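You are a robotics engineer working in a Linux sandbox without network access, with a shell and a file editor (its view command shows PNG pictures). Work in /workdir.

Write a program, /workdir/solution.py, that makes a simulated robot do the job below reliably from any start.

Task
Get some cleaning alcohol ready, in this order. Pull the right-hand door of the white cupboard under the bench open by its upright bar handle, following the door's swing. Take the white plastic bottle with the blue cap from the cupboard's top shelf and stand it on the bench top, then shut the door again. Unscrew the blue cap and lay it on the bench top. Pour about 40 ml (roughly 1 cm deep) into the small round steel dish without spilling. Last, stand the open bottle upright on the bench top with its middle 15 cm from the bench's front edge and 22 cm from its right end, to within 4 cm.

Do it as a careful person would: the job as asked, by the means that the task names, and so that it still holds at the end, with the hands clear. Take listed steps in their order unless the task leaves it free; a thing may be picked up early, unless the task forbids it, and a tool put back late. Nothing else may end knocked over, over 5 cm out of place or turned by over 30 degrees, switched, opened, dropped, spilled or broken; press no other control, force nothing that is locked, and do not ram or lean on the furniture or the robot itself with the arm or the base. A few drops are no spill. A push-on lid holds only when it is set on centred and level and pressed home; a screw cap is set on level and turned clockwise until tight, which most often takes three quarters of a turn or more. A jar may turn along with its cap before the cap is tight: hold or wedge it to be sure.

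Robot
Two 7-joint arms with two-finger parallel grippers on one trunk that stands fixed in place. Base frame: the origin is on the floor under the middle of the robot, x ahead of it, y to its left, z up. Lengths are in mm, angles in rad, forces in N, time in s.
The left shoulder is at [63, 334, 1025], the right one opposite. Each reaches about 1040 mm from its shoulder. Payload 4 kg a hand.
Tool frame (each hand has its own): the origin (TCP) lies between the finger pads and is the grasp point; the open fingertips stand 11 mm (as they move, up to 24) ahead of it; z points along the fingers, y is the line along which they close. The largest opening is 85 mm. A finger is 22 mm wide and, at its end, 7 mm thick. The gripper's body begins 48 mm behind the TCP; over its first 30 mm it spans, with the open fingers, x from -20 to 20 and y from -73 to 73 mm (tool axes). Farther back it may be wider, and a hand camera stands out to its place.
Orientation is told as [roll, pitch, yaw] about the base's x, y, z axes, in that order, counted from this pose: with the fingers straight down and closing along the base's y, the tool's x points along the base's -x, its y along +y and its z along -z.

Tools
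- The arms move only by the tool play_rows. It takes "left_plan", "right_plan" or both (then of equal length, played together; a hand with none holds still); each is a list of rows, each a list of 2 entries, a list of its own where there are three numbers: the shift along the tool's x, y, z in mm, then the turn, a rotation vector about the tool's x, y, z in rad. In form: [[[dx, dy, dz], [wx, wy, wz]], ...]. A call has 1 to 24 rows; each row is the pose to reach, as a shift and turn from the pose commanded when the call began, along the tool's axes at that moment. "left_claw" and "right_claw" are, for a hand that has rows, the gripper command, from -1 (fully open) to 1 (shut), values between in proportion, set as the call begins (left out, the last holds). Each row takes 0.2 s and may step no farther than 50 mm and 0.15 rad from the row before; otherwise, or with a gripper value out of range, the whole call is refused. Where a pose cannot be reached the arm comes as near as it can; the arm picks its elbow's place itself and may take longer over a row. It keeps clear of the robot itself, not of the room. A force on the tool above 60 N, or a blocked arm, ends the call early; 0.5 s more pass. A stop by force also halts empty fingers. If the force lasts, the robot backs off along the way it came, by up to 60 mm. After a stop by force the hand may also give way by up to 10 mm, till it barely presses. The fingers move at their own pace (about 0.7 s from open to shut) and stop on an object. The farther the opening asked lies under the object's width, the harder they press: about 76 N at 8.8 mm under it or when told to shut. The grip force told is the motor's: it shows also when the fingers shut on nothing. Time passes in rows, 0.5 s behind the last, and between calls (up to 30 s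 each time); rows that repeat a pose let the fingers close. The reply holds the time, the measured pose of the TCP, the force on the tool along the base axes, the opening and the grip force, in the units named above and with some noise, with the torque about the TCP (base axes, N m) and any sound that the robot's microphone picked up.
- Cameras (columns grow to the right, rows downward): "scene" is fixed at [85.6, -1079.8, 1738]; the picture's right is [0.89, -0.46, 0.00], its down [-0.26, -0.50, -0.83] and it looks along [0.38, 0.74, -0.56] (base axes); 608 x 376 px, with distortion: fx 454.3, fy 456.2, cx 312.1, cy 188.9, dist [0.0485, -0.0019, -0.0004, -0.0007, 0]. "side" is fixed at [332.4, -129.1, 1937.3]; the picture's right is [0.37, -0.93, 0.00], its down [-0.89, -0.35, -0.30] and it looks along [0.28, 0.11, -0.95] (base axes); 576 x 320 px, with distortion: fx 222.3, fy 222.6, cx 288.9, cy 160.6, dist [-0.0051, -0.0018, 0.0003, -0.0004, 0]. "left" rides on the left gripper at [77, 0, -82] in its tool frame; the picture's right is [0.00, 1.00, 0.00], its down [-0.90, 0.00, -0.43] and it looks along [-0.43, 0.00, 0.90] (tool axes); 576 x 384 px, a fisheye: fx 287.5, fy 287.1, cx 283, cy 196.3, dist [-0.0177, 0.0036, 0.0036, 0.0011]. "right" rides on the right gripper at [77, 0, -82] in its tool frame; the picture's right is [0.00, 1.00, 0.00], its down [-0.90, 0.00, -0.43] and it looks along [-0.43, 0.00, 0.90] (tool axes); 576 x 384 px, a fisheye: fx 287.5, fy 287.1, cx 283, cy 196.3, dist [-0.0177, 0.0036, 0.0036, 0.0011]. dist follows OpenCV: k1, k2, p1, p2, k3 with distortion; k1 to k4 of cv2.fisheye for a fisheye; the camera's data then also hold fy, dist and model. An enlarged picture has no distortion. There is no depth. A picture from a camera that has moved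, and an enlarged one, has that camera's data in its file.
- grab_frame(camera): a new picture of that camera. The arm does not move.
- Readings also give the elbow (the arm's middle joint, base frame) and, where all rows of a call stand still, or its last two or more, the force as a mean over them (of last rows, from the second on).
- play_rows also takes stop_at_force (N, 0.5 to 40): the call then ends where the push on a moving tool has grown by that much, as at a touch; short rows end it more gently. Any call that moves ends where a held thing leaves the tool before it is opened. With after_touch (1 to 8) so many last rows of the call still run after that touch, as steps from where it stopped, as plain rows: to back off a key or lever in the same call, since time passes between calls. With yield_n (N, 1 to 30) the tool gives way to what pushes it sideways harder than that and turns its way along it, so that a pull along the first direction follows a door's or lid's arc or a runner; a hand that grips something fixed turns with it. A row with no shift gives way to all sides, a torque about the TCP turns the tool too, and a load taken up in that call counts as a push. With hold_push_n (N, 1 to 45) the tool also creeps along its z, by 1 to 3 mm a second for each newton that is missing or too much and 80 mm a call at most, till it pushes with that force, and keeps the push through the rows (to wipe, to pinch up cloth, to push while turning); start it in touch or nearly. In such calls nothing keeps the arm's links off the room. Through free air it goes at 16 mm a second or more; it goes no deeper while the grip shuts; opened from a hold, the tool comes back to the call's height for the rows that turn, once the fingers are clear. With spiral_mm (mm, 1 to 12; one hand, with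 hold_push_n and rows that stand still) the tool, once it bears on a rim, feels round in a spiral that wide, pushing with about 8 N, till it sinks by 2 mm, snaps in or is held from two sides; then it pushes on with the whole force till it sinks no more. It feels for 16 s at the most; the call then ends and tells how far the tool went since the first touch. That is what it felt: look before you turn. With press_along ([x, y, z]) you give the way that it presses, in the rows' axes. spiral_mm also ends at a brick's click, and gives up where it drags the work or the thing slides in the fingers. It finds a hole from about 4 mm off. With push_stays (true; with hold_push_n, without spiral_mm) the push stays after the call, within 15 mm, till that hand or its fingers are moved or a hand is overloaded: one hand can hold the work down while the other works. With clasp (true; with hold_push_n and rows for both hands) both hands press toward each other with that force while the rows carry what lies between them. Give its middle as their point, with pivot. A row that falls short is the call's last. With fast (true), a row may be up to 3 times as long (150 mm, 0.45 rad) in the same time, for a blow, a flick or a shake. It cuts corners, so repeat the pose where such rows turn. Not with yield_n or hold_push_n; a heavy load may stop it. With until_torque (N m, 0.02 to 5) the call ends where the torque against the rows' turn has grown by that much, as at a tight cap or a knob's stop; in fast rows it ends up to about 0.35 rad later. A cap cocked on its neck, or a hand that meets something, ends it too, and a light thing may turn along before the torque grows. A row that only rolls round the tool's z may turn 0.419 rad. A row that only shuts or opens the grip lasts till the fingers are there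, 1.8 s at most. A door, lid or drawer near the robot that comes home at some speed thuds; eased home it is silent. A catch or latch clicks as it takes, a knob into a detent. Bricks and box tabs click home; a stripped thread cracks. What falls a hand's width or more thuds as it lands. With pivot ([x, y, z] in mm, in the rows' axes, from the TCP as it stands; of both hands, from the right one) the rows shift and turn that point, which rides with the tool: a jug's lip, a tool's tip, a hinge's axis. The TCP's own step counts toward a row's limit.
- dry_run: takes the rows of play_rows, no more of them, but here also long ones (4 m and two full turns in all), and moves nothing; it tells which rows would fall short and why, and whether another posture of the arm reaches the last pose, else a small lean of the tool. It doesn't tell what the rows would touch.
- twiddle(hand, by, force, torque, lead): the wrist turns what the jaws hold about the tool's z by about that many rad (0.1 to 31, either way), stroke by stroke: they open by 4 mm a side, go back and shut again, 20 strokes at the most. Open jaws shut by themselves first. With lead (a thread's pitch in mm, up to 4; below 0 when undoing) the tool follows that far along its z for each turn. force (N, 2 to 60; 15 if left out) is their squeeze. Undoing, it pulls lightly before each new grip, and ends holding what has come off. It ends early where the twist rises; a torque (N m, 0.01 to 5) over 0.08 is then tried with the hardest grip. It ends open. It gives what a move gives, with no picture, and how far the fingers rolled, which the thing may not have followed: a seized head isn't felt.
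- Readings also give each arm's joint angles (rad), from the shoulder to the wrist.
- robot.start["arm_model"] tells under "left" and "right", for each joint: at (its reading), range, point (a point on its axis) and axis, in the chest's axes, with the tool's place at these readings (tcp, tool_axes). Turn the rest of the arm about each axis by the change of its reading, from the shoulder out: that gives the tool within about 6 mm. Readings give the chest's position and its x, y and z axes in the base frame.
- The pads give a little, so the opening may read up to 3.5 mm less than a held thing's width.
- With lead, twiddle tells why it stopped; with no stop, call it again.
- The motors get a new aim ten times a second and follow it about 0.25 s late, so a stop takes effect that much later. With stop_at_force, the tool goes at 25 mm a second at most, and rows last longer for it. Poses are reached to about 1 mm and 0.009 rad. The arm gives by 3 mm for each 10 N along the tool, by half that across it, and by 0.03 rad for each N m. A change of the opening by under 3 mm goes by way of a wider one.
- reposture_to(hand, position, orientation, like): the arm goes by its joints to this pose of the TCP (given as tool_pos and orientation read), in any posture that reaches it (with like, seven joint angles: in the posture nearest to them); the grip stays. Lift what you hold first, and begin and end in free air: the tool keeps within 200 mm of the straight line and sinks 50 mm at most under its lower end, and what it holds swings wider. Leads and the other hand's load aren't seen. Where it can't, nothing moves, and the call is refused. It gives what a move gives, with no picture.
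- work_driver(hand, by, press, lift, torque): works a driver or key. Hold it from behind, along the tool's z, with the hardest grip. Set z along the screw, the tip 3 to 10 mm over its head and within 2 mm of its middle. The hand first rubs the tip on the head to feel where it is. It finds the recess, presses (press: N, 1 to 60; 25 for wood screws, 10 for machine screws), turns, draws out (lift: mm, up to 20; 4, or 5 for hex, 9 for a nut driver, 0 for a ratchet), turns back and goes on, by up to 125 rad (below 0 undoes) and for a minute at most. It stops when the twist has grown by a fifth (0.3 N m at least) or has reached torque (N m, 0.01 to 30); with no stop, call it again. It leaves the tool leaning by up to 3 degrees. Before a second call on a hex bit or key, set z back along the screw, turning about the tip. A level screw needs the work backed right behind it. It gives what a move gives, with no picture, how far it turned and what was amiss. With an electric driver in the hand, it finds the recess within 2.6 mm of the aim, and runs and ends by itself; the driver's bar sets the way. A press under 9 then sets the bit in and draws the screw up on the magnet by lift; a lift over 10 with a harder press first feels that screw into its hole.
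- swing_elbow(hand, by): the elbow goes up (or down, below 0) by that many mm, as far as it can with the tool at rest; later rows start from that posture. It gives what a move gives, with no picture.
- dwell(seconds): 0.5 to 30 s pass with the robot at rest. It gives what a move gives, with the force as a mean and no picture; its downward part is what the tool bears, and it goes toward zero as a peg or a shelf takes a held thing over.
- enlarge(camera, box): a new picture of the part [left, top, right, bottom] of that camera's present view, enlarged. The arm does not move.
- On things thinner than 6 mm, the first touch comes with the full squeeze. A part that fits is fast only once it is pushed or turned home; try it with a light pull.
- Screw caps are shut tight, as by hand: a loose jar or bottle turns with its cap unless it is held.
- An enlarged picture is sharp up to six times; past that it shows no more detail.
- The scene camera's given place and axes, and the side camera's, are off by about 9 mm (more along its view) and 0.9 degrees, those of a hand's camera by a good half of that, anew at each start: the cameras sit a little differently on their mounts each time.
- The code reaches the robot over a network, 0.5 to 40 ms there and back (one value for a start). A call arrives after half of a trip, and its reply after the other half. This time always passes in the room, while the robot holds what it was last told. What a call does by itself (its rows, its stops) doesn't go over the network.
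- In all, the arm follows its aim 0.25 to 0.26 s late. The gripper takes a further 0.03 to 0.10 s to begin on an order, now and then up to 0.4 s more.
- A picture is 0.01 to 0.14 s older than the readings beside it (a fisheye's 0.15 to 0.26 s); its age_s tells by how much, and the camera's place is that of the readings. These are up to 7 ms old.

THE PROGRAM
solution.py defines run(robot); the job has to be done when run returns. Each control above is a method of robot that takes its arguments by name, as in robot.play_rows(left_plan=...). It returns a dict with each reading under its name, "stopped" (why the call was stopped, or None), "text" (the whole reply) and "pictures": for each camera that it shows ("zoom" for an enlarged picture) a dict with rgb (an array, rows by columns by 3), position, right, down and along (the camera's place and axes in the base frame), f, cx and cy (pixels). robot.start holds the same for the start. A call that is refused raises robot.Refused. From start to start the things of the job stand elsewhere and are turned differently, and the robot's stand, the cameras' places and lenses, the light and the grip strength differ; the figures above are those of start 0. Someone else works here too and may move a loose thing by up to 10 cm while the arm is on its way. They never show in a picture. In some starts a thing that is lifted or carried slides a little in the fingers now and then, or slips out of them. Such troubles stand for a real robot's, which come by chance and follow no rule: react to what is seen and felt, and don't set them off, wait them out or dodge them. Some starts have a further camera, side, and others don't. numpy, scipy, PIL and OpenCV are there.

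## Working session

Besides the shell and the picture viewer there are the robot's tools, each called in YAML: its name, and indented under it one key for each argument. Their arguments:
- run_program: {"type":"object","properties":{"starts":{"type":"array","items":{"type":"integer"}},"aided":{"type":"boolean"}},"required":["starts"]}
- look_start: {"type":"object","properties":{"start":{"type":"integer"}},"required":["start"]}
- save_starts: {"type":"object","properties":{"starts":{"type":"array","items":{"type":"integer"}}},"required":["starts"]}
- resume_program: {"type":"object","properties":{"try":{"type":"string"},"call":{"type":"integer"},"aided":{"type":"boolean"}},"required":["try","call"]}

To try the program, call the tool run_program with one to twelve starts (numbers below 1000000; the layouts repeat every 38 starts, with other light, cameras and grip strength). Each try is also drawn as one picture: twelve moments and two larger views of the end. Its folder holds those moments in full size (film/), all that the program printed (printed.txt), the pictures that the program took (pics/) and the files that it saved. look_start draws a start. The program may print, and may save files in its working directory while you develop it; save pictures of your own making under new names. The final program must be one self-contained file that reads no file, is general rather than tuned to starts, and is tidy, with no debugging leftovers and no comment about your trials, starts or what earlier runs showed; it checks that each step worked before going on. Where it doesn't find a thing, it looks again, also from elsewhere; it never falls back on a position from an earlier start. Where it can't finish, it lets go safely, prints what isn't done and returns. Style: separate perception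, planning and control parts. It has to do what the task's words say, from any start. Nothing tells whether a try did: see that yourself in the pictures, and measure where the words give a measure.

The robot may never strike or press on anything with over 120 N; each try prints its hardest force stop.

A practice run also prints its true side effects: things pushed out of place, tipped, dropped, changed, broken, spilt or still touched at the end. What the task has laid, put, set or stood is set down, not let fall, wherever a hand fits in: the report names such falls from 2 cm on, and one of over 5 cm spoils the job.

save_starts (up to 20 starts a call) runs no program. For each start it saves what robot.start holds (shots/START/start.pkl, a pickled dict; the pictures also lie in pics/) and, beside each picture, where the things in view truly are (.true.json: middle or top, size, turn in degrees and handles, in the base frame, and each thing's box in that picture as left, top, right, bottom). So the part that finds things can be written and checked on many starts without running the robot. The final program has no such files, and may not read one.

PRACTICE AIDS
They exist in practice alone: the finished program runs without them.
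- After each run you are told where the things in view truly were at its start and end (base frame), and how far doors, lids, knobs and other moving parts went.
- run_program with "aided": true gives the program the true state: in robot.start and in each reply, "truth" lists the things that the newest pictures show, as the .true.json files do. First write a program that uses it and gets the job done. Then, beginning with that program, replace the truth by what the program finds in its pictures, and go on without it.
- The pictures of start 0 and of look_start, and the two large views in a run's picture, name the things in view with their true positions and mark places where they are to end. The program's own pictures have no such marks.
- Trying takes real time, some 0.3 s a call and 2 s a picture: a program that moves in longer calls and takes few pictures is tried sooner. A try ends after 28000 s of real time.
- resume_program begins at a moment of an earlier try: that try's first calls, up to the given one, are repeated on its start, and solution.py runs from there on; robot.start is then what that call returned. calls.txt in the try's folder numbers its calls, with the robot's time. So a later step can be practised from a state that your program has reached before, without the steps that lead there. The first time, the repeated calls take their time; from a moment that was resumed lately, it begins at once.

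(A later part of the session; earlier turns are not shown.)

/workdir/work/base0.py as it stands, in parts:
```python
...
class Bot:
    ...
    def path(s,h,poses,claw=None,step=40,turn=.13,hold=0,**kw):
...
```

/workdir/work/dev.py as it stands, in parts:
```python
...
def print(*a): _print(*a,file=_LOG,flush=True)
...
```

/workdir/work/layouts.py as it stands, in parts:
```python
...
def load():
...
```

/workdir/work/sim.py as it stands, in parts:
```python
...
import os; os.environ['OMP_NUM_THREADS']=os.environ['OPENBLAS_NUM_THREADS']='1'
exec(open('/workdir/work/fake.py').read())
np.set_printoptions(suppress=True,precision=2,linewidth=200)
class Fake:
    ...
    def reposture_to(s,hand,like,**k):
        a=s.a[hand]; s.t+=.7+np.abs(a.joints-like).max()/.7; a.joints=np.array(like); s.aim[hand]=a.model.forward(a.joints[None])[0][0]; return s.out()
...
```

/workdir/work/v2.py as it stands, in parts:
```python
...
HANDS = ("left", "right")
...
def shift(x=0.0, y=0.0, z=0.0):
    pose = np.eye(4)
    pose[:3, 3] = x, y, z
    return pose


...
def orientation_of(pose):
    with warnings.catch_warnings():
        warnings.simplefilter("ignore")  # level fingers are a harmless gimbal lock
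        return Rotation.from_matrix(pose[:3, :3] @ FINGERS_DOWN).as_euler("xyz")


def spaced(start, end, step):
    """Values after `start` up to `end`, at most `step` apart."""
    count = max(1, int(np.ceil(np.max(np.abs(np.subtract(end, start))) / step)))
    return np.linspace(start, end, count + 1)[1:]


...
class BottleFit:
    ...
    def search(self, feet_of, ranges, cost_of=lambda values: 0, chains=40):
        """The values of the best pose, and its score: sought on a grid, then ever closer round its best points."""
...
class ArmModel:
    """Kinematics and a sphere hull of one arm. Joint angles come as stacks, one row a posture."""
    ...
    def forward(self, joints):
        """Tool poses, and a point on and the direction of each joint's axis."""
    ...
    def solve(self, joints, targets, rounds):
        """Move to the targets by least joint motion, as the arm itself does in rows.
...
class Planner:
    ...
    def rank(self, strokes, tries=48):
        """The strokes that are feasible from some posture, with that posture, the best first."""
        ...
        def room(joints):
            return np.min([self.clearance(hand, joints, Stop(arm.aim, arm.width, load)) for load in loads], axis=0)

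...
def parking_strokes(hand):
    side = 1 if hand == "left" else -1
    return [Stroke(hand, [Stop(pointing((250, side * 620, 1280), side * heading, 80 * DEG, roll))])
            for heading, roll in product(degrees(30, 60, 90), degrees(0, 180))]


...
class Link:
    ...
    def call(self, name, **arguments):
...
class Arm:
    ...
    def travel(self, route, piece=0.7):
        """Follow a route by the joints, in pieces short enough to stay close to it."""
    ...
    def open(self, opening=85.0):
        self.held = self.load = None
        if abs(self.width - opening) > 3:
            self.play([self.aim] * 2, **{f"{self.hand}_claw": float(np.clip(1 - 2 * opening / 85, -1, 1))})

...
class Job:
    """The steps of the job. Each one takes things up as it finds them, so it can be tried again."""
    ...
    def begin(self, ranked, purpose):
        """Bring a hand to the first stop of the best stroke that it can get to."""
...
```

```bash
cd /workdir; cat work/src/60_job.py
```

```text
# ======================================================================================
# The job
# ======================================================================================

DOSE = 40.0  # ml


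class Job:
    """The steps of the job. Each one takes things up as it finds them, so it can be tried again."""

    def __init__(self, robot):
        self.link = Link(robot)
        self.arms = {hand: Arm(self.link, hand) for hand in HANDS}
        self.eyes = Eyes(self.link, self.arms)
        self.room = Room()
        self.planner = Planner(self.arms, self.room)
        self.capped = True
        self.cap_dropped = False
        self.poured = 0.0

    def steps(self):
        return [("find the bench and the dish", self.survey),
                ("open the cupboard door", lambda: self.swing_door(DOOR_OPEN)),
                ("stand the bottle on the bench", self.fetch_bottle),
                ("shut the cupboard door", lambda: self.swing_door(0.0)),
                ("unscrew the cap", self.unscrew_cap),
                ("lay the cap on the bench", self.lay_cap),
                ("pour the alcohol", self.pour),
                ("stand the open bottle in its place", self.place_bottle),
                ("draw the hands clear", self.park)]

    # ---- moving about

    def holder(self, name):
        return next((arm for arm in self.arms.values() if arm.held == name), None)

    def free_hands(self):
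        return [hand for hand, arm in self.arms.items() if not arm.held]

    def begin(self, ranked, purpose):
        """Bring a hand to the first stop of the best stroke that it can get to."""
        for stroke in ranked[:8]:
            arm = self.arms[stroke.hand]
            if stroke.start is None:
                arm.carry(stroke.poses[0])
                return stroke, arm
            route = self.planner.route(stroke.hand, stroke.start, upright=not self.capped)
            if route:
                arm.travel(route)
                if np.abs(arm.joints - stroke.start).max() < 0.15 or self.planner.onward([stroke]):
                    return stroke, arm
        raise Failure(f"no clear way to {purpose}")

    def park(self):
        for hand in self.free_hands():
            strokes = parking_strokes(hand)
            if gap(self.arms[hand].aim, strokes[0].poses[0])[0] > 20:
                self.begin(self.planner.rank(strokes), "draw the hand clear")[1].open()

    def view_of(self, target, hands, bearing, roll=0.0):
        """A picture of a point on the bench, taken from about that bearing in the bench's frame."""
        strokes = viewing_strokes(self.planner, hands, target, heading_of(self.room.bench[:3, 0]) + bearing, roll)
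        return self.eyes.look(self.begin(self.planner.rank(strokes, tries=12), "look at the bench")[1].hand)

    def seek(self, name):
        """Look for a thing on the bench from one side after another, and note where it is."""
        bench = self.room.bench
        last = self.room.places.get(name, apply(bench, (140, 500, BENCH_TOP)))
        find = {"dish": lambda view: find_dish([view], bench),
                "bottle": lambda view: find_standing_bottle(view, bench, BENCH_TOP, self.capped),
                "cap": lambda view: find_cap(view, last)}[name]
        for bearing in degrees(0, 50, -50):
            place = find(self.view_of(last, self.free_hands(), bearing))
            if place is not None:
                self.room.places[name] = place
                return self.park()
        raise Failure(f"the {name} is not to be seen on the bench")

    # ---- the bench

    def survey(self):
        """Find the bench from afar; then, from close by, true the hand cameras and measure it."""
        self.room.bench, overviews, close_ups = None, [], []
        for heading in degrees(0, 40, -40):
            for hand in HANDS:
                self.begin(self.planner.rank(lookout_strokes(hand, heading)), "look for the bench")
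            overviews += [self.eyes.look(hand) for hand in HANDS]
            self.room.bench = find_bench(overviews)
            if self.room.bench is not None:
                break
        else:
            raise Failure("the bench is not to be seen")
        for hand in HANDS:
            views = [self.view_of(apply(self.room.bench, (110, along, BENCH_TOP)), [hand], bearing * DEG, roll * DEG)
                     for along, bearing, roll in ((480, -35, 0), (380, -25, 80), (220, 25, -80), (150, 35, 0))]
            self.eyes.mounts[hand], self.eyes.whites[hand] = find_mount(views, self.room.bench), find_white(views)
            for view in views:
                view.pose = view.stated @ self.eyes.mounts[hand]
            close_ups += views
            self.park()
        self.room.bench = measure_bench(close_ups, self.room.bench)
        self.room.bare = find_bare_spots(close_ups, self.room.bench)
        dish = find_dish(close_ups, self.room.bench)
        if dish is None:
            self.seek("dish")
        else:
            self.room.places["dish"] = dish

    # ---- the door

    def swing_door(self, angle):
        """Take the door to that angle by its handle, with a new grasp on the way."""
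        if min(self.room.door, angle) + 10 * DEG < DOOR_AJAR < max(self.room.door, angle) - 10 * DEG:
            self.carry_handle(DOOR_AJAR)
        self.carry_handle(angle)

    def carry_handle(self, angle):
        self.park()
        stroke, arm = self.begin(self.planner.rank(door_strokes(self.room, angle), tries=24), "reach the handle")
        _, grasp, *arc, clear = stroke.poses
        arm.open(45)
        offset = find_handle(self.eyes.look(arm.hand), self.room.door_frame(self.room.door))
        if arm.move(grasp if offset is None else shift(*offset) @ grasp, step=5, stop_at_force=10):
            raise Failure("the hand met something on its way to the handle")
        arm.seize("handle", HANDLE_WIDTH)  # where the bar is too faint to see, this tells whether it is there
        arm.ease()
        misfit, clicks = shift(*arm.aim[:3, 3] - grasp[:3, 3]), self.link.clicks
        try:
            arm.move(*[misfit @ pose for pose in arc[:-1]], step=8)
            arm.move(misfit @ arc[-1], step=3)
        finally:
            self.room.door = self.room.door_angle(apply(invert(misfit) @ arm.pose, (0, 0, HANDLE_GRASP)))
        if angle == 0 and self.link.clicks == clicks:
            if not arm.move(shift(*15 * self.room.bench[:3, 0]) @ arm.aim, step=1, stop_at_force=6):
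                raise Failure("the door has not come home")
        arm.open(35)
        arm.move(misfit @ clear, step=15)
        offset = find_handle(self.eyes.look(arm.hand), self.room.door_frame(self.room.door))
        if offset is not None and norm(offset) > 12:
            raise Failure("the door has not stayed where it was put")

    # ---- the bottle

    def see_bottle(self, hand, level):
        return find_standing_bottle(self.eyes.look(hand), self.room.bench, level, self.capped)

    def seek_bottle(self):
        """Find the standing bottle: on the bench if it has got there, else on the shelf."""
        self.park()
        if "bottle" in self.room.places and on_bench(self.room.places["bottle"]):
            return self.seek("bottle")
        stroke, arm = self.begin(self.planner.rank(peering_strokes(self.planner)), "look into the cupboard")
        for pose in stroke.poses:
            arm.move(pose)
            foot = self.see_bottle(arm.hand, SHELF_TOP)
            if foot is not None:
                self.room.places["bottle"] = foot
                return None
        raise Failure("the bottle is not to be seen on the shelf")

    def take_bottle(self, sequel):
        """Pick the bottle up in a way that lets `sequel` follow, looking again at each stage."""
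        for _ in range(4):
            planned = self.room.places["bottle"]
            ranked = self.planner.with_sequel(taking_strokes(self.planner), sequel)
            if not ranked or ranked[0].margin < 0.3:
                self.park()
                ranked = self.planner.with_sequel(taking_strokes(self.planner), sequel)
            stroke, arm = self.begin(ranked, "take the bottle")
            arm.open()
            first, *stages, raised = stroke.stops
            for stage in stages:
                foot = self.see_bottle(arm.hand, planned[2])
                if foot is None or norm(foot - planned) > 12:
                    break
                self.room.places["bottle"] = foot
                arm.carry(shift(*foot - planned) @ stage.pose)
            else:
                arm.seize("bottle", 2 * BOTTLE_RADIUS)
                arm.load = raised.load
                del self.room.places["bottle"]
                arm.move(shift(z=15) @ arm.aim, step=5)
                return arm
            arm.carry(first.pose)
            if foot is None:
                self.seek_bottle()
            else:
                self.room.places["bottle"] = foot
        raise Failure("the bottle is never where it was seen")

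    def watch_load(self, arm):
        """See how the bottle lies in the fingers now."""
        view = self.eyes.look(arm.hand)
        arm.check_hold()
        load = find_held_bottle(view, arm.pose, arm.load, self.capped)
        if load is None:
            raise Failure("the bottle is not to be seen in the hand")
        arm.load = load
        return view

    def start_with_bottle(self, sequel, purpose):
        """Begin the best stroke of `sequel` with the bottle in hand; takes a new grasp if need be."""
        for _ in range(3):
            arm = self.holder("bottle") or self.take_bottle(sequel)
            self.watch_load(arm)
            ranked = sequel(self.planner, arm.hand)
            if not on_bench(arm.aim[:3, 3]) or ranked and firmly_held(arm.load):
                return self.begin(ranked, purpose)
            self.set_bottle_aside()
            self.park()
        raise Failure(f"no grasp of the bottle serves to {purpose}")

    def stand_bottle(self, stroke, arm):
        """Carry out a standing stroke that has been begun, and see that the bottle stands."""
        spot, heading = stroke.details
        arm.carry(holding(arm, spot + CARRY_HEIGHT * UP, heading).pose)
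        self.watch_load(arm)
        arm.carry(holding(arm, spot + (DISH_HEIGHT + 8) * UP, heading).pose)
        arm.lower_onto(holding(arm, spot, heading).pose)
        self.room.places["bottle"] = spot
        arm.open()
        arm.carry(arm.aim @ shift(z=-75))
        foot = self.see_bottle(arm.hand, BENCH_TOP)
        if foot is None:
            self.seek_bottle()
        else:
            self.room.places["bottle"] = foot

    def set_bottle_aside(self):
        self.stand_bottle(*self.begin(resting_strokes(self.planner, self.holder("bottle").hand), "set the bottle down"))

    def fetch_bottle(self):
        if self.holder("bottle"):
            self.watch_load(self.holder("bottle"))
        else:
            self.seek_bottle()
            if on_bench(self.room.places["bottle"]):
                return
            stroke, arm = self.start_with_bottle(leaving_strokes, "leave the cupboard")
            arm.carry(stroke.poses[1])
            self.watch_load(arm)
        self.set_bottle_aside()

    def bottle_in_place(self):
        return "bottle" in self.room.places and norm(self.room.places["bottle"] - apply(self.room.bench, GOAL)) < 30

    def place_bottle(self):
        if not self.holder("bottle"):
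            self.seek_bottle()
        if not self.bottle_in_place():
            self.stand_bottle(*self.start_with_bottle(placing_strokes, "stand it in its place"))
        if not self.bottle_in_place():
            raise Failure("the bottle stands too far from its place")

    # ---- the cap

    def unscrew_cap(self):
        if self.capped:
            self.park()
            self.seek("dish")
            self.twist_cap()
        holder = self.holder("bottle")
        if holder and shows_cap(self.watch_load(holder), holder.pose @ holder.load):
            self.capped = True
            self.room.places.pop("cap", None)
            raise Failure("the cap is still on the bottle")

    def twist_cap(self):
        """Hold the bottle in one hand; turn the cap off with the other and lift it."""
        offer, holder = self.start_with_bottle(offering_strokes, "hold the bottle ready")
        holder.carry(*offer.poses[1:])
        self.watch_load(holder)
        planned = holder.aim @ holder.load
        stroke, arm = self.begin(uncapping_strokes(self.planner, holder.hand), "reach the cap")
        arm.open(55)
        self.watch_load(holder)
        if arm.move(*holder.pose @ holder.load @ invert(planned) @ stroke.poses[:2], step=5, stop_at_force=8):
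            raise Failure("the hand met something on its way to the cap")
        arm.seize("cap", 2 * CAP_RADIUS)
        arm.ease()
        self.capped = False
        arm.unscrew()
        arm.move(arm.aim @ shift(z=-45), step=5)

    def take_cap(self):
        planned = self.room.places["cap"]
        strokes = cap_strokes(self.planner, self.free_hands(), [(planned, 0)])
        stroke, arm = self.begin(self.planner.rank(strokes, tries=12), "take the cap")
        arm.open(55)
        place = find_cap(self.eyes.look(arm.hand), planned)
        if place is None or norm(place - planned) > 25:
            raise Failure("the cap is not where it was seen")
        above, down = shift(*place - planned) @ stroke.poses
        if arm.move(above, shift(z=2) @ down, step=5, stop_at_force=5):
            raise Failure("the hand met something on its way to the cap")
        arm.seize("cap", 2 * CAP_RADIUS)
        del self.room.places["cap"]
        arm.carry(above)

    def lay_cap(self):
        if not self.holder("cap"):
            self.seek("cap")
            if not self.cap_dropped:
                return
            self.cap_dropped = False
            self.take_cap()
        stroke, arm = self.begin(laying_strokes(self.planner, self.holder("cap").hand), "lay the cap down")
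        *_, above, down = stroke.poses
        arm.carry(above, shift(z=DISH_HEIGHT + 12) @ down)
        arm.lower_onto(down)
        self.room.places["cap"] = np.r_[apply(arm.aim, (0, 0, CAP_GRASP))[:2], BENCH_TOP]
        arm.open(55)
        arm.carry(above)
        place = find_cap(self.eyes.look(arm.hand), self.room.places["cap"])
        if place is None:
            raise Failure("the cap does not lie where it was put")
        self.room.places["cap"] = place

    # ---- pouring

    def pour(self):
        """Tip the bottle over the dish a little at a time, weighing what has gone."""
        self.park()
        if self.poured > DOSE - 7:
            return
        stroke, arm = self.start_with_bottle(pouring_strokes, "pour")
        scales, tilt = Scales(), TILT_DRY

        def poses(*tilts):
            return [tipped(arm, self.room.places["dish"], *stroke.details, angle).pose for angle in tilts]

        def weigh(seconds):
            scales.note(tilt, seconds, arm.mean_force(seconds)[2])

        arm.carry(*poses(0))
        self.watch_load(arm)
        arm.carry(*poses(*spaced(0, tilt, 10 * DEG)))
        weigh(30)
        try:
            while (missing := DOSE - self.poured - scales.poured()) > 2 and tilt < TILT_MOST:
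                self.check_aim(arm)
                tilt = min(tilt + 2.5 * DEG, tilt + 0.75 * missing / Scales.ML_PER_RADIAN, TILT_MOST)
                arm.move(*poses(tilt), step=5, angle_step=0.015)
                weigh(12)
                if scales.poured() > Scales.NOISE:
                    weigh(30)
        finally:
            self.poured += scales.poured()
            if arm.held:
                arm.carry(*poses(*spaced(tilt, TILT_DRY, 7 * DEG)))
                self.poured += scales.confirmed(arm.mean_force(30)[2]) - scales.poured()
                arm.carry(*poses(*spaced(TILT_DRY, 0, 10 * DEG)))
        if self.poured <= DOSE - 7:
            raise Failure(f"only {self.poured:.0f} ml have run out")

    def check_aim(self, arm):
        if not shows_dish(self.watch_load(arm), self.room.places["dish"]):
            raise Failure("the dish is not under the bottle")

    # ---- trouble

    def recover(self, failure):
        """Note where a lost thing will be, draw the hands back, and see whether the dish has been moved."""
        if isinstance(failure, Loss) and failure.name in SIZES:
            level = BENCH_TOP if on_bench(failure.position) else SHELF_TOP
            self.room.places[failure.name] = np.r_[failure.position[:2], level]
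            self.cap_dropped |= failure.name == "cap"
        for hand, arm in self.arms.items():
            if arm.held in (None, "handle"):
                arm.open(min(arm.width + 35, 85))
                for stroke in backing_strokes(self.planner, hand)[:1]:
                    arm.carry(*stroke.poses)
        if (arm := self.holder("bottle")) and on_bench(arm.aim[:3, 3]):
            for stroke in withdrawing_strokes(self.planner, arm.hand)[:1]:
                arm.carry(*stroke.poses)
        if "dish" in self.room.places:
            with suppress(Failure):
                self.seek("dish")

    def persist(self, step, tries):
        failure = None
        for _ in range(tries):
            try:
                if failure:
                    print(f"Trying again: {failure}.")
                    self.recover(failure)
                return step()
            except Failure as newest:
                failure = newest
        raise failure

    def let_go(self):
        """Set down what is held and draw the hands clear, as far as that can be done."""
        ways = {"handle": lambda: self.recover(None), "cap": self.lay_cap, "bottle": self.set_bottle_aside}
        for name, put_down in ways.items():
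            with suppress(Failure):
                self.persist(lambda: self.holder(name) and put_down(), tries=2)
        with suppress(Failure):
            self.persist(self.park, tries=2)


def run(robot):
    job = Job(robot)
    steps = job.steps()
    try:
        while steps:
            job.persist(steps[0][1], tries=5)
            steps.pop(0)
        print(f"Done; about {job.poured:.0f} ml were poured.")
    except Exception as failure:
        print(f"Giving up: {failure}. Not done: {'; '.join(name for name, _ in steps)}.")
        job.let_go()
```

```bash
cd /workdir; cat work/dev.py; echo ------; sed -n 45,62p runs/015_start135/calls.txt | cut -c1-400; cat runs/015_start135/printed.txt; grep -h "dq" runs/01[23]*/log.txt | head -3
```

```text
# ---- development only ----
import time as _time, json as _json, traceback as _tb
np.set_printoptions(suppress=True, precision=1, linewidth=200)
TRUTH={}; LAST={}; _N=[0]; _T0=_time.time(); REC=[]; SUM=[]; JOB=[None]
_LOG=open('log.txt','w'); _print=print
def print(*a): _print(*a,file=_LOG,flush=True)
def say(*a):
    s=' '.join(map(str,a)); print(s); SUM.append(f'#{_N[0]} '+s)
def _note(r):
    if r.get('pictures'):
        LAST.clear()
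        for x in r.get('truth') or []: TRUTH[x['name']]=LAST[x['name']]=x
_call=Link.call
def call(self,name,**a):
    _N[0]+=1
    try: r=_call(self,name,**a)
    except self.robot.Refused as e:
        _N[0]-=1; print('   #REFUSED',name,str(e)[:150]); raise
    _note(r)
    h=a.get('hand') or ('left' if 'left_plan' in a else 'right' if 'right_plan' in a else None)
    s=f"   #{_N[0]} t={self.readings['t']} [{_time.time()-_T0:.0f}] {name} "
    o={k:(round(v,2) if isinstance(v,float) else v) for k,v in a.items() if k not in('left_plan','right_plan','hand','position','orientation','like')}
    if o: s+=str(o)+' '
    if h and h+'_tool_pos' in r:
        s+=f"{h[0].upper()} {r[h+'_tool_pos']} F{r[h+'_contact_force']} T{r[h+'_ft_torque']} w{r[h+'_width']}/{r[h+'_grip_force']} q{np.array(r[h+'_joint angles']).round(2).tolist()}"
        if 'like' in a: s+=' dq%.2f'%np.abs(np.array(a['like'])-r[h+'_joint angles']).max()
    ex=[l for l in r['text'].split('\n') if (not l.startswith(('t:','left_','right_','chest','left joints','right joints','stops so far','taken')) or (name=='dwell' and 'mean' in l))]
    print(s,' | '.join(ex))
    odd=[l for l in ex if l.strip() and not any(k in l for k in('mean','as much as was asked','fingers rolled','strokes:','come off'))]
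    if odd: say('TEXT',' | '.join(odd)[:160])
    if h and norm(np.array(r[h+'_contact_force']))>15: say('FORCE',r[h+'_contact_force'])
    if 'like' in a and np.abs(np.array(a['like'])-r[h+'_joint angles']).max()>.15: say('DQ')
    if name=='grab_frame':
        j=JOB[0]; REC.append(dict(n=len(REC),call=_N[0],camera=a['camera'],tag=[f.name for f in _tb.extract_stack() if f.name[0]!='<'][-7:-2],truth=dict(LAST),capped=j.capped,door=float(j.room.door),
            arms={h:dict(joints=x.joints.tolist(),width=x.width,pose=x.pose.tolist(),load=None if x.load is None else x.load.tolist()) for h,x in j.arms.items()}))
    return r
Link.call=call
def true_bench():
    d=TRUTH['right bench cupboard door']; a=(TRUTH['repair bench']['yaw']+90)*DEG
    return shift(*d['pivot'][:2],0)@turn(z=a)@shift(-60,-47,0)
def uv(p): return apply(invert(JOB[0].room.bench),p).round().astype(int).tolist()
_begin=Job.begin
def begin(self,r,p):
    print('BEGIN',p,len(r),r and (r[0].hand,round(r[0].margin,2)))
    st,a=_begin(self,r,p)
    if st.margin<.3: say('tight',p,round(st.margin,2))
    return st,a
Job.begin=begin
_init=Job.__init__
def init(self,robot): JOB[0]=self; _init(self,robot)
Job.__init__=init
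_fi=Failure.__init__
def fi(self,m): say('FAILURE',m); _fi(self,m)
Failure.__init__=fi
_se=BottleFit.search; SC=[0,0]
def se(*a,**k): r=_se(*a,**k); SC[:]=r[0].copy(),round(float(r[1]),2); return r
BottleFit.search=se
def _cmp(fn,name,tol):
    def f(*a,**k):
        r=fn(*a,**k); d=LAST.get(name) or TRUTH.get(name); e=None
        if r is not None and d: e=(apply(a[1]@r,(0,0,74))-d['centre'])@a[1][:3,:3] if r.ndim>1 else (r-d['centre'])[:2]
        odd=r is None or (e is not None and norm(e)>tol) or (r.ndim>1 and r is not a[2])
        (say if odd else print)('SEE',fn.__name__,None if r is None else SC[0] if r.ndim>1 else uv(r),'err',e,SC[1] if 'bottle' in name else '',d and d.get('tilt'))
        return r
    return f
find_standing_bottle=_cmp(find_standing_bottle,'alcohol bottle',5); find_held_bottle=_cmp(find_held_bottle,'alcohol bottle',4); find_dish=_cmp(find_dish,'steel dish',6); find_cap=_cmp(find_cap,'lid',6)
_fh=find_handle
def find_handle(*a):
    r=_fh(*a); (say if r is None or norm(r)>4 else print)('SEE handle',r,round(JOB[0].room.door/DEG,1),LAST.get('right bench cupboard door',{}).get('now')); return r
_mb=measure_bench
def measure_bench(v,b):
    r=_mb(v,b)
    if 'repair bench' in TRUTH and 'right bench cupboard door' in TRUTH: D=invert(true_bench())@r; say('BENCH',D[:2,3],round(heading_of(D[:,0])/DEG,2))
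    return r
_cf=Scales.confirmed
def cf(s,F): r=_cf(s,F); say('SCALES onset %.1f fit %.1f weighed %.1f'%(s.fit()[0]/DEG,s.poured(),F/s.NEWTONS_PER_ML-s.fit()[1]),[f'{t/DEG:.1f}:{x-s.fit()[1]:.0f}' for t,T,x in s.weighings[1:] if T>20]); return r
Scales.confirmed=cf
def EXTRA(job): pass
_run=run
def run(robot):
    _note(robot.start)
    try: _run(robot); EXTRA(JOB[0])
    except Exception: say(_tb.format_exc()[-500:])
    j=JOB[0]; say('END t',j.link.readings['t'],'poured',round(j.poured,1),{k:uv(p)[:2] for k,p in j.room.places.items()})
    _json.dump(dict(rec=REC,model=robot.start['arm_model'],mounts={k:m.tolist() for k,m in j.eyes.mounts.items()},bench=None if j.room.bench is None else j.room.bench.tolist()),open('records.json','w'))
    open('summary.txt','w').write('\n'.join(SUM)+'\n'); _LOG.close()
------
45 81.0 s reposture_to
46 83.6 s reposture_to
47 84.6 s dwell
48 84.6 s grab_frame
49 87.2 s reposture_to
50 89.6 s reposture_to
51 90.6 s dwell
52 90.7 s grab_frame
53 92.9 s reposture_to
54 94.9 s reposture_to
55 99.2 s reposture_to
56 102.2 s reposture_to
57 108.9 s reposture_to
58 110.4 s play_rows
59 112.5 s reposture_to
60 114.6 s reposture_to
61 115.6 s dwell
62 115.6 s grab_frame
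Trying again: stopped (left hand): the arm was blocked (hand on something outside); the commanded pose is now the measured one.
Done; about 41 ml were poured.
   #1 t=2.5 [2] reposture_to L [369.5, 187.4, 1251.6] F[0.7, -1.0, -0.3] T[0.01, 0.01, 0.02] w85.4/0.0 q[0.47, -0.04, 0.08, 1.25, -0.04, 1.73, 1.95] dq0.17 
   #2 t=5.0 [4] reposture_to L [382.2, 225.1, 1301.2] F[-0.3, 0.3, -0.2] T[-0.03, -0.05, 0.0] w85.4/0.0 q[0.1, -0.15, -0.11, 1.24, -0.1, 1.65, 1.31] dq0.07 
   #3 t=7.5 [6] reposture_to L [384.3, 257.9, 1351.2] F[-0.6, 0.2, 0.4] T[-0.04, 0.01, 0.02] w85.4/0.1 q[-0.17, -0.26, -0.21, 1.23, -0.14, 1.57, 0.68] dq0.06 
```

```bash
cd /workdir; python3 - <<'E'
import glob,re
out=[]
for f in sorted(glob.glob('runs/01[1237]*/log.txt')):
    L=open(f).read().split('\n')
    last={}; beg=''
    for i,l in enumerate(L):
        if l.startswith('BEGIN'): beg=l
        m=re.search(r't=([\d.]+).* (\w+) .*?([LR]) (\[.*?\]).* q(\[.*?\])(?: dq([\d.]+))?',l)
        if m:
            h=m.group(3)
            if m.group(6) and float(m.group(6))>0.7:
                print(f.split('/')[1],l.split()[0],beg[6:40],'dq',m.group(6)); print('   from',last.get(h)); print('   to  ',(m.group(1),m.group(4),m.group(5)))
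            last[h]=(m.group(1),m.group(4),m.group(5))
E
python3 - <<'E'
import pickle,glob
s=pickle.load(open(sorted(glob.glob('/workdir/shots/*/start.pkl'))[0],'rb'))
print(s['arm_model']['left']['range'])
E
```

```text
012_start40 #323 draw the hand clear 58 ('left', np dq 0.83
   from ('877.3', '[592.1, -236.1, 1096.1]', '[1.55, 1.7, 1.71, 0.83, 0.34, 1.0, -1.0]')
   to   ('880.6', '[440.1, 268.6, 1428.2]', '[1.48, 0.69, 1.42, 1.13, 0.93, 1.69, -1.13]')
012_start46 #212 take the bottle 1 ('right', np.flo dq 3.11
   from ('373.9', '[382.4, -437.2, 1505.9]', '[-2.1, -0.5, -0.74, 0.62, -0.45, 1.83, -0.29]')
   to   ('381.1', '[711.7, -324.5, 1300.4]', '[0.49, 0.93, 0.28, 0.19, 1.03, 1.81, -0.65]')
012_start83 #200 take the bottle 1 ('right', np.flo dq 1.24
   from ('363.1', '[668.8, -170.8, 1265.9]', '[-2.13, -0.87, -1.12, 0.96, -1.13, 1.5, -0.76]')
   to   ('367.5', '[655.6, 228.6, 1139.9]', '[-1.82, -1.26, -1.8, 0.5, 0.06, 1.08, -1.28]')
012_start87 #116 look into the cupboard 399 ('right dq 3.93
   from ('195.3', '[248.4, 4.7, 1206.1]', '[0.15, 1.39, -1.23, 1.4, -0.85, 1.88, -0.31]')
   to   ('210.0', '[225.8, 30.5, 1214.4]', '[0.39, 1.44, -1.13, 1.44, 2.07, -2.04, 2.9]')
012_start89 #205 take the bottle 1 ('left', np.floa dq 0.86
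   from ('358.8', '[728.7, 268.8, 1230.0]', '[0.94, 0.92, 1.61, 0.86, -0.39, 1.27, -0.69]')
   to   ('362.1', '[694.2, -186.0, 1139.7]', '[1.36, 1.19, 1.25, 0.74, 0.2, 0.91, -1.33]')
013_start100 #160 draw the hand clear 41 ('right', n dq 0.73
   from ('276.6', '[399.5, -526.4, 1224.6]', '[0.73, 0.01, 1.11, 1.33, 0.21, 1.57, -0.4]')
   to   ('280.2', '[250.5, -620.6, 1280.5]', '[0.61, 0.01, 1.66, 1.11, -0.01, 1.86, -0.0]')
013_start40 #41 look at the bench 53 ('left', np.f dq 3.82
   from ('69.0', '[-236.9, 35.3, 1374.7]', '[-2.84, 0.89, 1.2, 1.33, 1.19, 1.75, -1.74]')
   to   ('86.0', '[-284.2, 113.6, 1415.0]', '[-2.92, 0.98, 1.14, 1.33, -1.61, -2.01, 1.33]')
013_start40 #42 look at the bench 53 ('left', np.f dq 2.93
   from ('86.0', '[-284.2, 113.6, 1415.0]', '[-2.92, 0.98, 1.14, 1.33, -1.61, -2.01, 1.33]')
   to   ('100.0', '[-448.5, 353.4, 1340.7]', '[-0.82, -1.26, 1.89, 1.34, -1.31, 1.67, -0.27]')
013_start46 #140 set the bottle down 367 ('right',  dq 0.76
   from ('245.6', '[366.1, -13.9, 1177.8]', '[0.65, -0.2, -0.56, 2.31, -1.45, -0.66, 0.34]')
   to   ('249.3', '[157.7, -120.0, 1472.2]', '[1.75, -0.55, -0.43, 2.34, -1.19, -1.57, 0.51]')
013_start46 #149 set the bottle down 367 ('right',  dq 0.87
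   from ('256.6', '[-44.0, -462.8, 1540.0]', '[1.67, -1.09, -0.87, 2.35, -0.88, -1.6, 0.56]')
   to   ('259.4', '[-60.7, -817.1, 1298.3]', '[1.98, -1.43, -1.31, 2.37, -0.48, -1.8, 0.85]')
013_start46 #150 set the bottle down 367 ('right',  dq 1.21
   from ('259.4', '[-60.7, -817.1, 1298.3]', '[1.98, -1.43, -1.31, 2.37, -0.48, -1.8, 0.85]')
   to   ('262.5', '[-40.8, -552.3, 1600.4]', '[2.27, -0.8, -0.87, 2.21, -0.42, -1.67, 1.16]')
013_start46 #441 draw the hand clear 60 ('left', np dq 0.77
   from ('1108.2', '[251.4, 703.8, 1257.9]', '[-0.35, 0.02, 0.35, 1.35, 0.58, 1.52, -0.54]')
   to   ('1111.1', '[250.1, 619.9, 1280.0]', '[-0.51, 0.02, 0.5, 1.1, 0.0, 1.86, -0.04]')
013_start87 #229 take the bottle 1 ('right', np.flo dq 2.58
   from ('400.5', '[450.3, -476.3, 1461.2]', '[-2.08, -0.43, -0.85, 0.87, -0.58, 1.59, -1.7]')
   to   ('407.8', '[607.7, -247.6, 1371.4]', '[0.53, 0.48, -0.34, 0.8, 1.38, 1.82, -2.15]')
013_start87 #230 take the bottle 1 ('right', np.flo dq 0.88
   from ('407.8', '[607.7, -247.6, 1371.4]', '[0.53, 0.48, -0.34, 0.8, 1.38, 1.82, -2.15]')
   to   ('415.9', '[703.9, -55.1, 1139.2]', '[-2.07, -1.12, -2.19, 0.71, 0.57, 1.35, -1.55]')
[[-3.05433, 3.05433], [-2.19911, 2.19911], [-3.05433, 3.05433], [0.03491, 2.53073], [-3.05433, 3.05433], [-2.04204, 2.04204], [-3.05433, 3.05433]]
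```

```bash
cd /workdir; cat > solution.py <<'E'
def run(robot):
    s=robot.start
    for k in ('t','left_tool_pos','left_orientation','left_joint angles','left_elbow','right_joint angles'): print(k,s.get(k))
E
```

```text
(no output)
```

resume_program:
  try: "015_start135"
  call: 56

```text
start 135: the program ran to its end; ended at 102 s after 0 calls; force stops 0; side effects: none; picture: runs/018_start135/film.png
truly, at the start (base frame, mm): right bench cupboard door middle [669.0, -124.0, 529.0], turned to 0.0 degrees (shut 0.0, open 108.0); repair bench top [870.0, 410.0, 940.0], turned -90.0 degrees; steel dish middle [654.0, 200.0, 956.0], turned 111.0 degrees
truly, at the end (base frame, mm): right bench cupboard door middle [669.0, -124.0, 529.0], turned to 0.0 degrees (shut 0.0, open 108.0); repair bench top [870.0, 410.0, 940.0], turned -90.0 degrees; steel dish middle [654.0, 200.0, 956.0], turned 111.0 degrees
truly, parts that move: right bench cupboard door turns from 0 (shut) to 108 (open) degrees: 0 at the start, 0 to 0 on the way, 0 at the end
t 102.2
left_tool_pos [384.6, 626.5, 1060.6]
left_orientation [-2.126, -1.464, -2.098]
left_joint angles [0.258, 0.864, 0.485, 1.787, 1.059, 1.553, 0.555]
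left_elbow [374.4, 254.0, 1298.8]
right_joint angles [1.129, 0.0, 2.176, 1.112, 0.0, 1.852, -0.002]
```

resume_program:
  try: "015_start135"
  call: 55

```text
start 135: the program ran to its end; ended at 99 s after 0 calls; force stops 0; side effects: none; picture: runs/019_start135/film.png
truly, at the start (base frame, mm): right bench cupboard door middle [669.0, -124.0, 529.0], turned to 0.0 degrees (shut 0.0, open 108.0); repair bench top [870.0, 410.0, 940.0], turned -90.0 degrees; steel dish middle [654.0, 200.0, 956.0], turned 111.0 degrees
truly, at the end (base frame, mm): right bench cupboard door middle [669.0, -124.0, 529.0], turned to 0.0 degrees (shut 0.0, open 108.0); repair bench top [870.0, 410.0, 940.0], turned -90.0 degrees; steel dish middle [654.0, 200.0, 956.0], turned 111.0 degrees
truly, parts that move: right bench cupboard door turns from 0 (shut) to 108 (open) degrees: 0 at the start, 0 to 0 on the way, 0 at the end
t 99.2
left_tool_pos [290.9, 637.2, 1119.2]
left_orientation [-0.702, -0.511, -2.623]
left_joint angles [-0.079, 0.433, 0.525, 1.449, 0.536, 1.703, 0.241]
left_elbow [240.4, 350.0, 1407.8]
right_joint angles [1.129, 0.0, 2.176, 1.112, 0.0, 1.852, -0.002]
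```

```bash
cd /workdir; cat work/src/*.py > solution.py; cat >> solution.py <<'E'
def run(robot):
    import pickle,glob
    np.set_printoptions(suppress=True, precision=2, linewidth=200)
    if 'arm_model' not in robot.start: print('no model', list(robot.start))
    job=Job(robot); arm=job.arms['left']
    q=np.array([0.59,1.29,0.43,2.13,1.59,1.40,0.85])
    pose=arm.model.forward(q[None])[0][0]; print(pose[:3,3],orientation_of(pose))
    a=np.array([0.258,0.864,0.485,1.787,1.059,1.553,0.555]); b=np.array([0.618,0.675,0.695,2.203,-0.255,-0.337,-0.054])
    for s in np.arange(0,2.1,.2):
        p=arm.model.forward((a+s*(b-a))[None])[0][0]; print(round(s,1),a+s*(b-a),p[:3,3].round(),orientation_of(p))
    try:
        r=robot.reposture_to(hand='left',position=pose[:3,3].tolist(),orientation=orientation_of(pose).tolist(),like=q.tolist())
        print(r['t'],r['stopped'],r['left_joint angles'],r['left_tool_pos'])
    except robot.Refused as e: print('refused',e)
E
```

```text
(no output)
```

resume_program:
  try: "015_start135"
  call: 56

```text
start 135: the program ran to its end; ended at 104 s after 1 calls; force stops 0; side effects: none; picture: runs/020_start135/film.png
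truly, at the start (base frame, mm): right bench cupboard door middle [669.0, -124.0, 529.0], turned to 0.0 degrees (shut 0.0, open 108.0); repair bench top [870.0, 410.0, 940.0], turned -90.0 degrees; steel dish middle [654.0, 200.0, 956.0], turned 111.0 degrees
truly, at the end (base frame, mm): right bench cupboard door middle [669.0, -124.0, 529.0], turned to 0.0 degrees (shut 0.0, open 108.0); repair bench top [870.0, 410.0, 940.0], turned -90.0 degrees; steel dish middle [654.0, 200.0, 956.0], turned 111.0 degrees; top bench drawer unit drawer middle [866.0, 645.0, 810.0], slid to 0.0 (shut 0.0, open 475.0); red thumb nut middle [929.0, 550.0, 959.0], turned -88.0 degrees; red thumb nut middle [930.0, 519.0, 959.0], turned -88.0 degrees; drone frame middle [945.0, 535.0, 951.0], turned -88.0 degrees
truly, parts that move: right bench cupboard door turns from 0 (shut) to 108 (open) degrees: 0 at the start, 0 to 0 on the way, 0 at the end; top bench drawer unit drawer slides from 0 (shut) to 475 (open) mm: 0 at the start, 0 to 0 on the way, 0 at the end
[509.11 520.65 931.58] [ 1.84 -0.46 -0.56]
0.0 [0.26 0.86 0.48 1.79 1.06 1.55 0.56] [ 384.  626. 1060.] [-2.12 -1.46 -2.11]
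0.2 [0.33 0.83 0.53 1.87 0.8  1.17 0.43] [381. 596. 939.] [-0.56 -1.13  2.63]
0.4 [0.4  0.79 0.57 1.95 0.53 0.8  0.31] [411. 531. 843.] [-0.5  -0.65  2.63]
0.6 [0.47 0.75 0.61 2.04 0.27 0.42 0.19] [473. 459. 797.] [-0.49 -0.17  2.74]
0.8 [0.55 0.71 0.65 2.12 0.01 0.04 0.07] [549. 408. 811.] [-0.46  0.31  2.89]
1.0 [ 0.62  0.68  0.69  2.2  -0.26 -0.34 -0.05] [611. 395. 878.] [-0.38  0.79  3.11]
1.2 [ 0.69  0.64  0.74  2.29 -0.52 -0.72 -0.18] [631. 419. 983.] [-0.08  1.22 -2.72]
1.4 [ 0.76  0.6   0.78  2.37 -0.78 -1.09 -0.3 ] [ 593.  461. 1102.] [ 1.7   1.35 -0.79]
1.6 [ 0.83  0.56  0.82  2.45 -1.04 -1.47 -0.42] [ 497.  492. 1215.] [ 2.32  0.99 -0.01]
1.8 [ 0.91  0.52  0.86  2.54 -1.31 -1.85 -0.54] [ 368.  485. 1305.] [2.5  0.62 0.31]
2.0 [ 0.98  0.49  0.9   2.62 -1.57 -2.23 -0.66] [ 241.  429. 1368.] [2.65 0.28 0.57]
104.5 None [0.583, 1.29, 0.422, 2.128, 1.588, 1.408, 0.85] [508.5, 520.9, 931.2]
```

```bash
cd /workdir; grep -h "refused\|REFUSED" runs/01[1237]*/log.txt | cut -c1-260 | sed 's/[0-9]\+/N/g' | sort | uniq -c | sort -rn | head; for x in "012_start87 116" "013_start40 41" "013_start87 229" "012_start46 212"; do set -- $x; echo == $x; grep -B5 -A3 "^   #$2 " runs/$1/log.txt | sed 's/F\[.*q\[/q[/' | cut -c1-170; done
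```

```text
     19 FAILURE reposture_to was refused: it found no way there; nothing moved
== 012_start87 116
   #111 t=192.4 [186] reposture_to R [307.9, -44.8, 1176.5] q[-0.13, 1.11, -1.04, 1.34, -0.71, 1.9, -0.24] dq0.02 
   #112 t=193.3 [187] reposture_to R [284.4, -25.3, 1187.3] q[-0.04, 1.2, -1.09, 1.36, -0.76, 1.9, -0.26] dq0.02 
FAILURE reposture_to was refused: it found no way there; nothing moved
   #114 t=194.3 [188] reposture_to R [265.1, -9.4, 1197.4] q[0.06, 1.29, -1.16, 1.38, -0.8, 1.89, -0.28] dq0.01 
   #115 t=195.3 [189] reposture_to R [248.4, 4.7, 1206.1] q[0.15, 1.39, -1.23, 1.4, -0.85, 1.88, -0.31] dq0.02 
   #116 t=210.0 [198] reposture_to R [225.8, 30.5, 1214.4] q[0.39, 1.44, -1.13, 1.44, 2.07, -2.04, 2.9] dq3.93 
DQ
   #117 t=223.5 [208] reposture_to R [143.3, 139.8, 1085.1] q[0.27, 1.48, -1.14, 1.55, -0.77, 1.35, -0.37] dq0.02 
   #118 t=225.8 [210] reposture_to R [180.7, 185.6, 883.0] q[0.19, 1.4, -0.98, 1.66, -0.56, 0.81, -0.42] dq0.02 
== 013_start40 41
FAILURE reposture_to was refused: it found no way there; nothing moved
FAILURE reposture_to was refused: it found no way there; nothing moved
   #38 t=67.1 [62] reposture_to L [-228.6, 7.5, 1335.2] q[-2.83, 0.73, 1.04, 1.33, 1.09, 1.72, -1.72] dq0.01 
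   #39 t=68.0 [63] reposture_to L [-229.8, 18.5, 1355.3] q[-2.83, 0.81, 1.12, 1.33, 1.14, 1.74, -1.74] dq0.02 
   #40 t=69.0 [64] reposture_to L [-236.9, 35.3, 1374.7] q[-2.84, 0.89, 1.2, 1.33, 1.19, 1.75, -1.74] dq0.02 
   #41 t=86.0 [77] reposture_to L [-284.2, 113.6, 1415.0] q[-2.92, 0.98, 1.14, 1.33, -1.61, -2.01, 1.33] dq3.82 
DQ
   #42 t=100.0 [91] reposture_to L [-448.5, 353.4, 1340.7] q[-0.82, -1.26, 1.89, 1.34, -1.31, 1.67, -0.27] dq2.93 
DQ
== 013_start87 229
   bottle [121, 119, 940] believed [153, 208, 940]
BEGIN take the bottle 1 ('right', np.float64(0.57))
   #226 t=396.0 [406] reposture_to R [286.2, -583.9, 1365.2] q[-1.36, -0.12, -0.33, 1.01, -0.16, 1.76, -0.62] dq0.12 
   #227 t=398.3 [408] reposture_to R [350.3, -527.5, 1434.6] q[-1.75, -0.28, -0.63, 0.94, -0.37, 1.68, -1.18] dq0.04 
   #228 t=400.5 [410] reposture_to R [450.3, -476.3, 1461.2] q[-2.08, -0.43, -0.85, 0.87, -0.58, 1.59, -1.7] dq0.04 
   #229 t=407.8 [416] reposture_to R [607.7, -247.6, 1371.4] q[0.53, 0.48, -0.34, 0.8, 1.38, 1.82, -2.15] dq2.58 
DQ
   #230 t=415.9 [424] reposture_to R [703.9, -55.1, 1139.2] q[-2.07, -1.12, -2.19, 0.71, 0.57, 1.35, -1.55] dq0.88 
DQ
== 012_start46 212
BEGIN draw the hand clear 72 ('right', np.float64(0.49))
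   #209 t=369.0 [366] reposture_to R [465.9, -433.6, 1233.0] q[-1.33, -0.07, -1.13, 1.4, 0.14, 1.32, -0.39] dq0.07 
   #210 t=371.3 [367] reposture_to R [250.3, -620.6, 1280.3] q[-1.59, 0.05, -0.66, 1.07, 0.05, 1.85, -0.09] dq0.02 
BEGIN take the bottle 1 ('right', np.float64(0.57))
   #211 t=373.9 [370] reposture_to R [382.4, -437.2, 1505.9] q[-2.1, -0.5, -0.74, 0.62, -0.45, 1.83, -0.29] dq0.03 
   #212 t=381.1 [374] reposture_to R [711.7, -324.5, 1300.4] q[0.49, 0.93, 0.28, 0.19, 1.03, 1.81, -0.65] dq3.11 
DQ
   #213 t=392.3 [380] reposture_to R [710.2, -23.0, 1214.5] q[-2.16, -1.29, -0.71, 0.4, -1.05, 1.59, -0.73] dq0.08 
   #214 t=394.1 [382] reposture_to R [548.0, 264.8, 1139.2] q[-1.72, -1.52, -0.57, 0.56, -1.19, 1.42, -1.02] dq0.05 
```

```bash
cd /workdir; cp work/v2.py solution.py; cat > work/t_dq.py <<'E'
import glob,re,json,sys
sys.path.insert(0,'/workdir/work'); from v2 import *
np.set_printoptions(suppress=True, precision=2, linewidth=200)
R=[]
for f in sorted(glob.glob('runs/01[237]*/log.txt')):
    M=json.load(open(f.replace('log.txt','records.json')))['model']; mod={h[0].upper():ArmModel(M[h],shift(0,0,1024.7)) for h in HANDS}
    last={}; t0=0
    for l in open(f):
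        m=re.search(r't=([\d.]+).*? ([LR]) (\[.*?\]).* q(\[.*?\])(?: dq([\d.]+))?',l)
        if m:
            h=m.group(2); q=np.array(eval(m.group(4)))
            if m.group(5) and h in last:
                P=mod[h].forward(q[None])[0]; s,ok,ag=mod[h].solve(last[h][None],P,30)
                R.append((float(m.group(5)),np.abs(q-last[h]).max(),np.abs(s[0]-q).max(),ag[0],float(m.group(1))-t0,*q))
            last[h]=q
        m=re.search(r't=([\d.]+)',l)
        if m: t0=float(m.group(1))
R=np.array(R); print(len(R))
for a,b in ((0,.15),(.15,.3),(.3,.45),(.45,.6),(.6,.75),(.75,9)):
    k=(R[:,1]>=a)&(R[:,1]<b); print('piece',a,b,k.sum(),np.percentile(R[k,0],[10,50,90,99,100]))
for a,b in ((0,.03),(.03,.06),(.06,.15),(.15,.3),(.3,.7),(.7,9)):
    k=(R[:,0]>=a)&(R[:,0]<b); print('dq',a,b,k.sum(),'dist to least motion',np.percentile(R[k,2],[10,50,90]),'agility',np.percentile(R[k,3],[10,50,90]),'|q2|',np.percentile(abs(R[k,6]),[10,50,90]),'q4',np.percentile(abs(R[k,8]),[10,50,90]))
k=R[:,1]<.75; e=R[k,4]-R[k,1]*3
print(np.polyfit(R[k,1],R[k,4],1),np.percentile(e,[1,10,50,90,99,100]))
E
python3 work/t_dq.py
```

```text
2387
piece 0 0.15 51 [0.01 0.02 0.05 0.26 0.43]
piece 0.15 0.3 97 [0.01 0.02 0.09 0.33 0.52]
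piece 0.3 0.45 357 [0.01 0.02 0.09 0.43 0.87]
piece 0.45 0.6 1092 [0.01 0.03 0.09 0.24 0.77]
piece 0.6 0.75 769 [0.01 0.03 0.08 0.36 1.21]
piece 0.75 9 21 [0.02 0.45 3.11 3.91 3.93]
dq 0 0.03 1094 dist to least motion [0.01 0.08 0.29] agility [0.2  0.3  0.42] |q2| [0.16 0.52 1.13] q4 [0.84 1.3  1.93]
dq 0.03 0.06 747 dist to least motion [0.01 0.11 0.36] agility [0.16 0.3  0.4 ] |q2| [0.04 0.38 1.  ] q4 [0.85 1.24 1.87]
dq 0.06 0.15 448 dist to least motion [0.02 0.14 0.48] agility [0.11 0.26 0.37] |q2| [0.01 0.14 0.96] q4 [0.89 1.15 1.81]
dq 0.15 0.3 55 dist to least motion [0.02 0.16 0.53] agility [0.07 0.21 0.32] |q2| [0.   0.01 0.24] q4 [1.09 1.11 1.55]
dq 0.3 0.7 29 dist to least motion [0.01 0.12 0.61] agility [0.09 0.22 0.35] |q2| [0.   0.02 0.61] q4 [0.84 1.11 1.81]
dq 0.7 9 14 dist to least motion [0.12 0.97 3.89] agility [0.16 0.28 0.42] |q2| [0.16 0.96 1.38] q4 [0.56 1.12 2.3 ]
[2.68 1.01] [0.35 0.53 0.69 1.45 2.69 3.64]
```

```bash
cd /workdir; cat work/src/*.py > solution.py; cat >> solution.py <<'E'
def run(robot):
    np.set_printoptions(suppress=True, precision=2, linewidth=200)
    job=Job(robot); arm=job.arms['right']; job.room.bench=None
    def go(q,tag=''):
        q=np.array(q); pose=arm.model.forward(q[None])[0][0]; t=job.link.readings['t']
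        try:
            r=job.link.call('reposture_to',hand='right',position=pose[:3,3].tolist(),orientation=orientation_of(pose).tolist(),like=q.tolist())
            if tag: print(tag,round(r['t']-t,1),r['stopped'] or '',arm.joints-q,pose[:3,3].round())
        except Refusal as e: print(tag,'refused')
    job.begin(job.planner.rank(parking_strokes('left')),'x')
    A=np.array([-2.08,-0.43,-0.85,0.87,-0.58,1.59,-1.7]); B=np.array([-2.05,-0.82,-1.08,0.79,-0.45,1.4,-1.6])
    P=arm.model.forward(np.array([[0.53, 0.48, -0.34, 0.8, 1.38, 1.82, -2.15]]))[0]
    for _ in range(20): B[0]=-2.05; B=arm.model.solve(B[None],P,10)[0][0]
    print('B',B)
    print(arm.model.forward(spaced(A,B,.1))[0][:,:3,3].round())
    arm.travel([arm.joints,np.array([-1.36, -0.12, -0.33, 1.01, -0.16, 1.76, -0.62]),A])
    rng=np.random.default_rng(1)
    for i in range(8):
        go(B+rng.normal(0,.02,7)*(i>1),'B'); go(A,'A')
E
```

```text
(no output)
```

run_program:
  starts: [87]
  aided: true

```text
start 87: the program ran to its end; ended at 128 s after 27 calls; force stops 0; side effects: none; picture: runs/021_start87/film.png
truly, at the start (base frame, mm): right bench cupboard door middle [669.0, -125.0, 529.0], turned to 0.0 degrees (shut 0.0, open 108.0); repair bench top [870.0, 410.0, 940.0], turned -90.0 degrees; steel dish middle [830.0, 217.0, 956.0], turned -131.0 degrees
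truly, at the end (base frame, mm): right bench cupboard door middle [669.0, -125.0, 529.0], turned to 0.0 degrees (shut 0.0, open 108.0); repair bench top [870.0, 410.0, 940.0], turned -90.0 degrees; steel dish middle [830.0, 217.0, 956.0], turned -131.0 degrees
truly, parts that move: right bench cupboard door turns from 0 (shut) to 108 (open) degrees: 0 at the start, 0 to 0 on the way, 0 at the end
B [-2.04 -0.89 -1.12  0.79 -0.42  1.46 -1.46]
[[ 482. -434. 1456.]
 [ 515. -388. 1445.]
 [ 547. -342. 1427.]
 [ 578. -295. 1404.]
 [ 606. -250. 1374.]]
B 7.3  [ 2.57  1.37  0.76  0.01  1.81  0.37 -0.68] [ 606. -250. 1374.]
A 7.2  [ 0.02  0.01 -0.02 -0.    0.03 -0.01 -0.02] [ 448. -479. 1462.]
B 7.3  [ 2.56  1.37  0.76  0.    1.81  0.37 -0.69] [ 606. -250. 1374.]
A 7.2  [ 0.01  0.02 -0.03 -0.01  0.03 -0.   -0.02] [ 448. -479. 1462.]
B 7.3  [ 2.58  1.35  0.8   0.02  1.79  0.34 -0.69] [ 609. -254. 1378.]
A 7.2  [ 0.03  0.02 -0.03 -0.    0.05 -0.02 -0.02] [ 448. -479. 1462.]
B 7.3  [ 2.59  1.35  0.72  0.    1.88  0.35 -0.65] [ 611. -240. 1398.]
A 7.3  [ 0.03  0.02 -0.03 -0.    0.05 -0.02 -0.02] [ 448. -479. 1462.]
B 3.8  [-0.02  0.3  -0.96 -0.01  0.93  0.   -0.4 ] [ 592. -251. 1385.]
A 3.7  [ 0.02  0.01 -0.02 -0.    0.03 -0.01 -0.01] [ 448. -479. 1462.]
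B 7.2  [ 2.54  1.41  0.72  0.01  1.85  0.39 -0.69] [ 617. -233. 1363.]
A 7.2  [ 0.03  0.01 -0.02  0.    0.05 -0.02 -0.02] [ 448. -479. 1462.]
B 7.2  [ 2.58  1.41  0.77  0.01  1.82  0.38 -0.68] [ 611. -245. 1369.]
A 7.3  [ 0.03  0.02 -0.03 -0.    0.05 -0.01 -0.02] [ 448. -479. 1462.]
B 2.6  [-0.01 -0.01  0.03 -0.   -0.03  0.01  0.01] [ 603. -242. 1360.]
A 2.6  [ 0.02  0.01 -0.02 -0.    0.03 -0.01 -0.01] [ 448. -479. 1462.]
```

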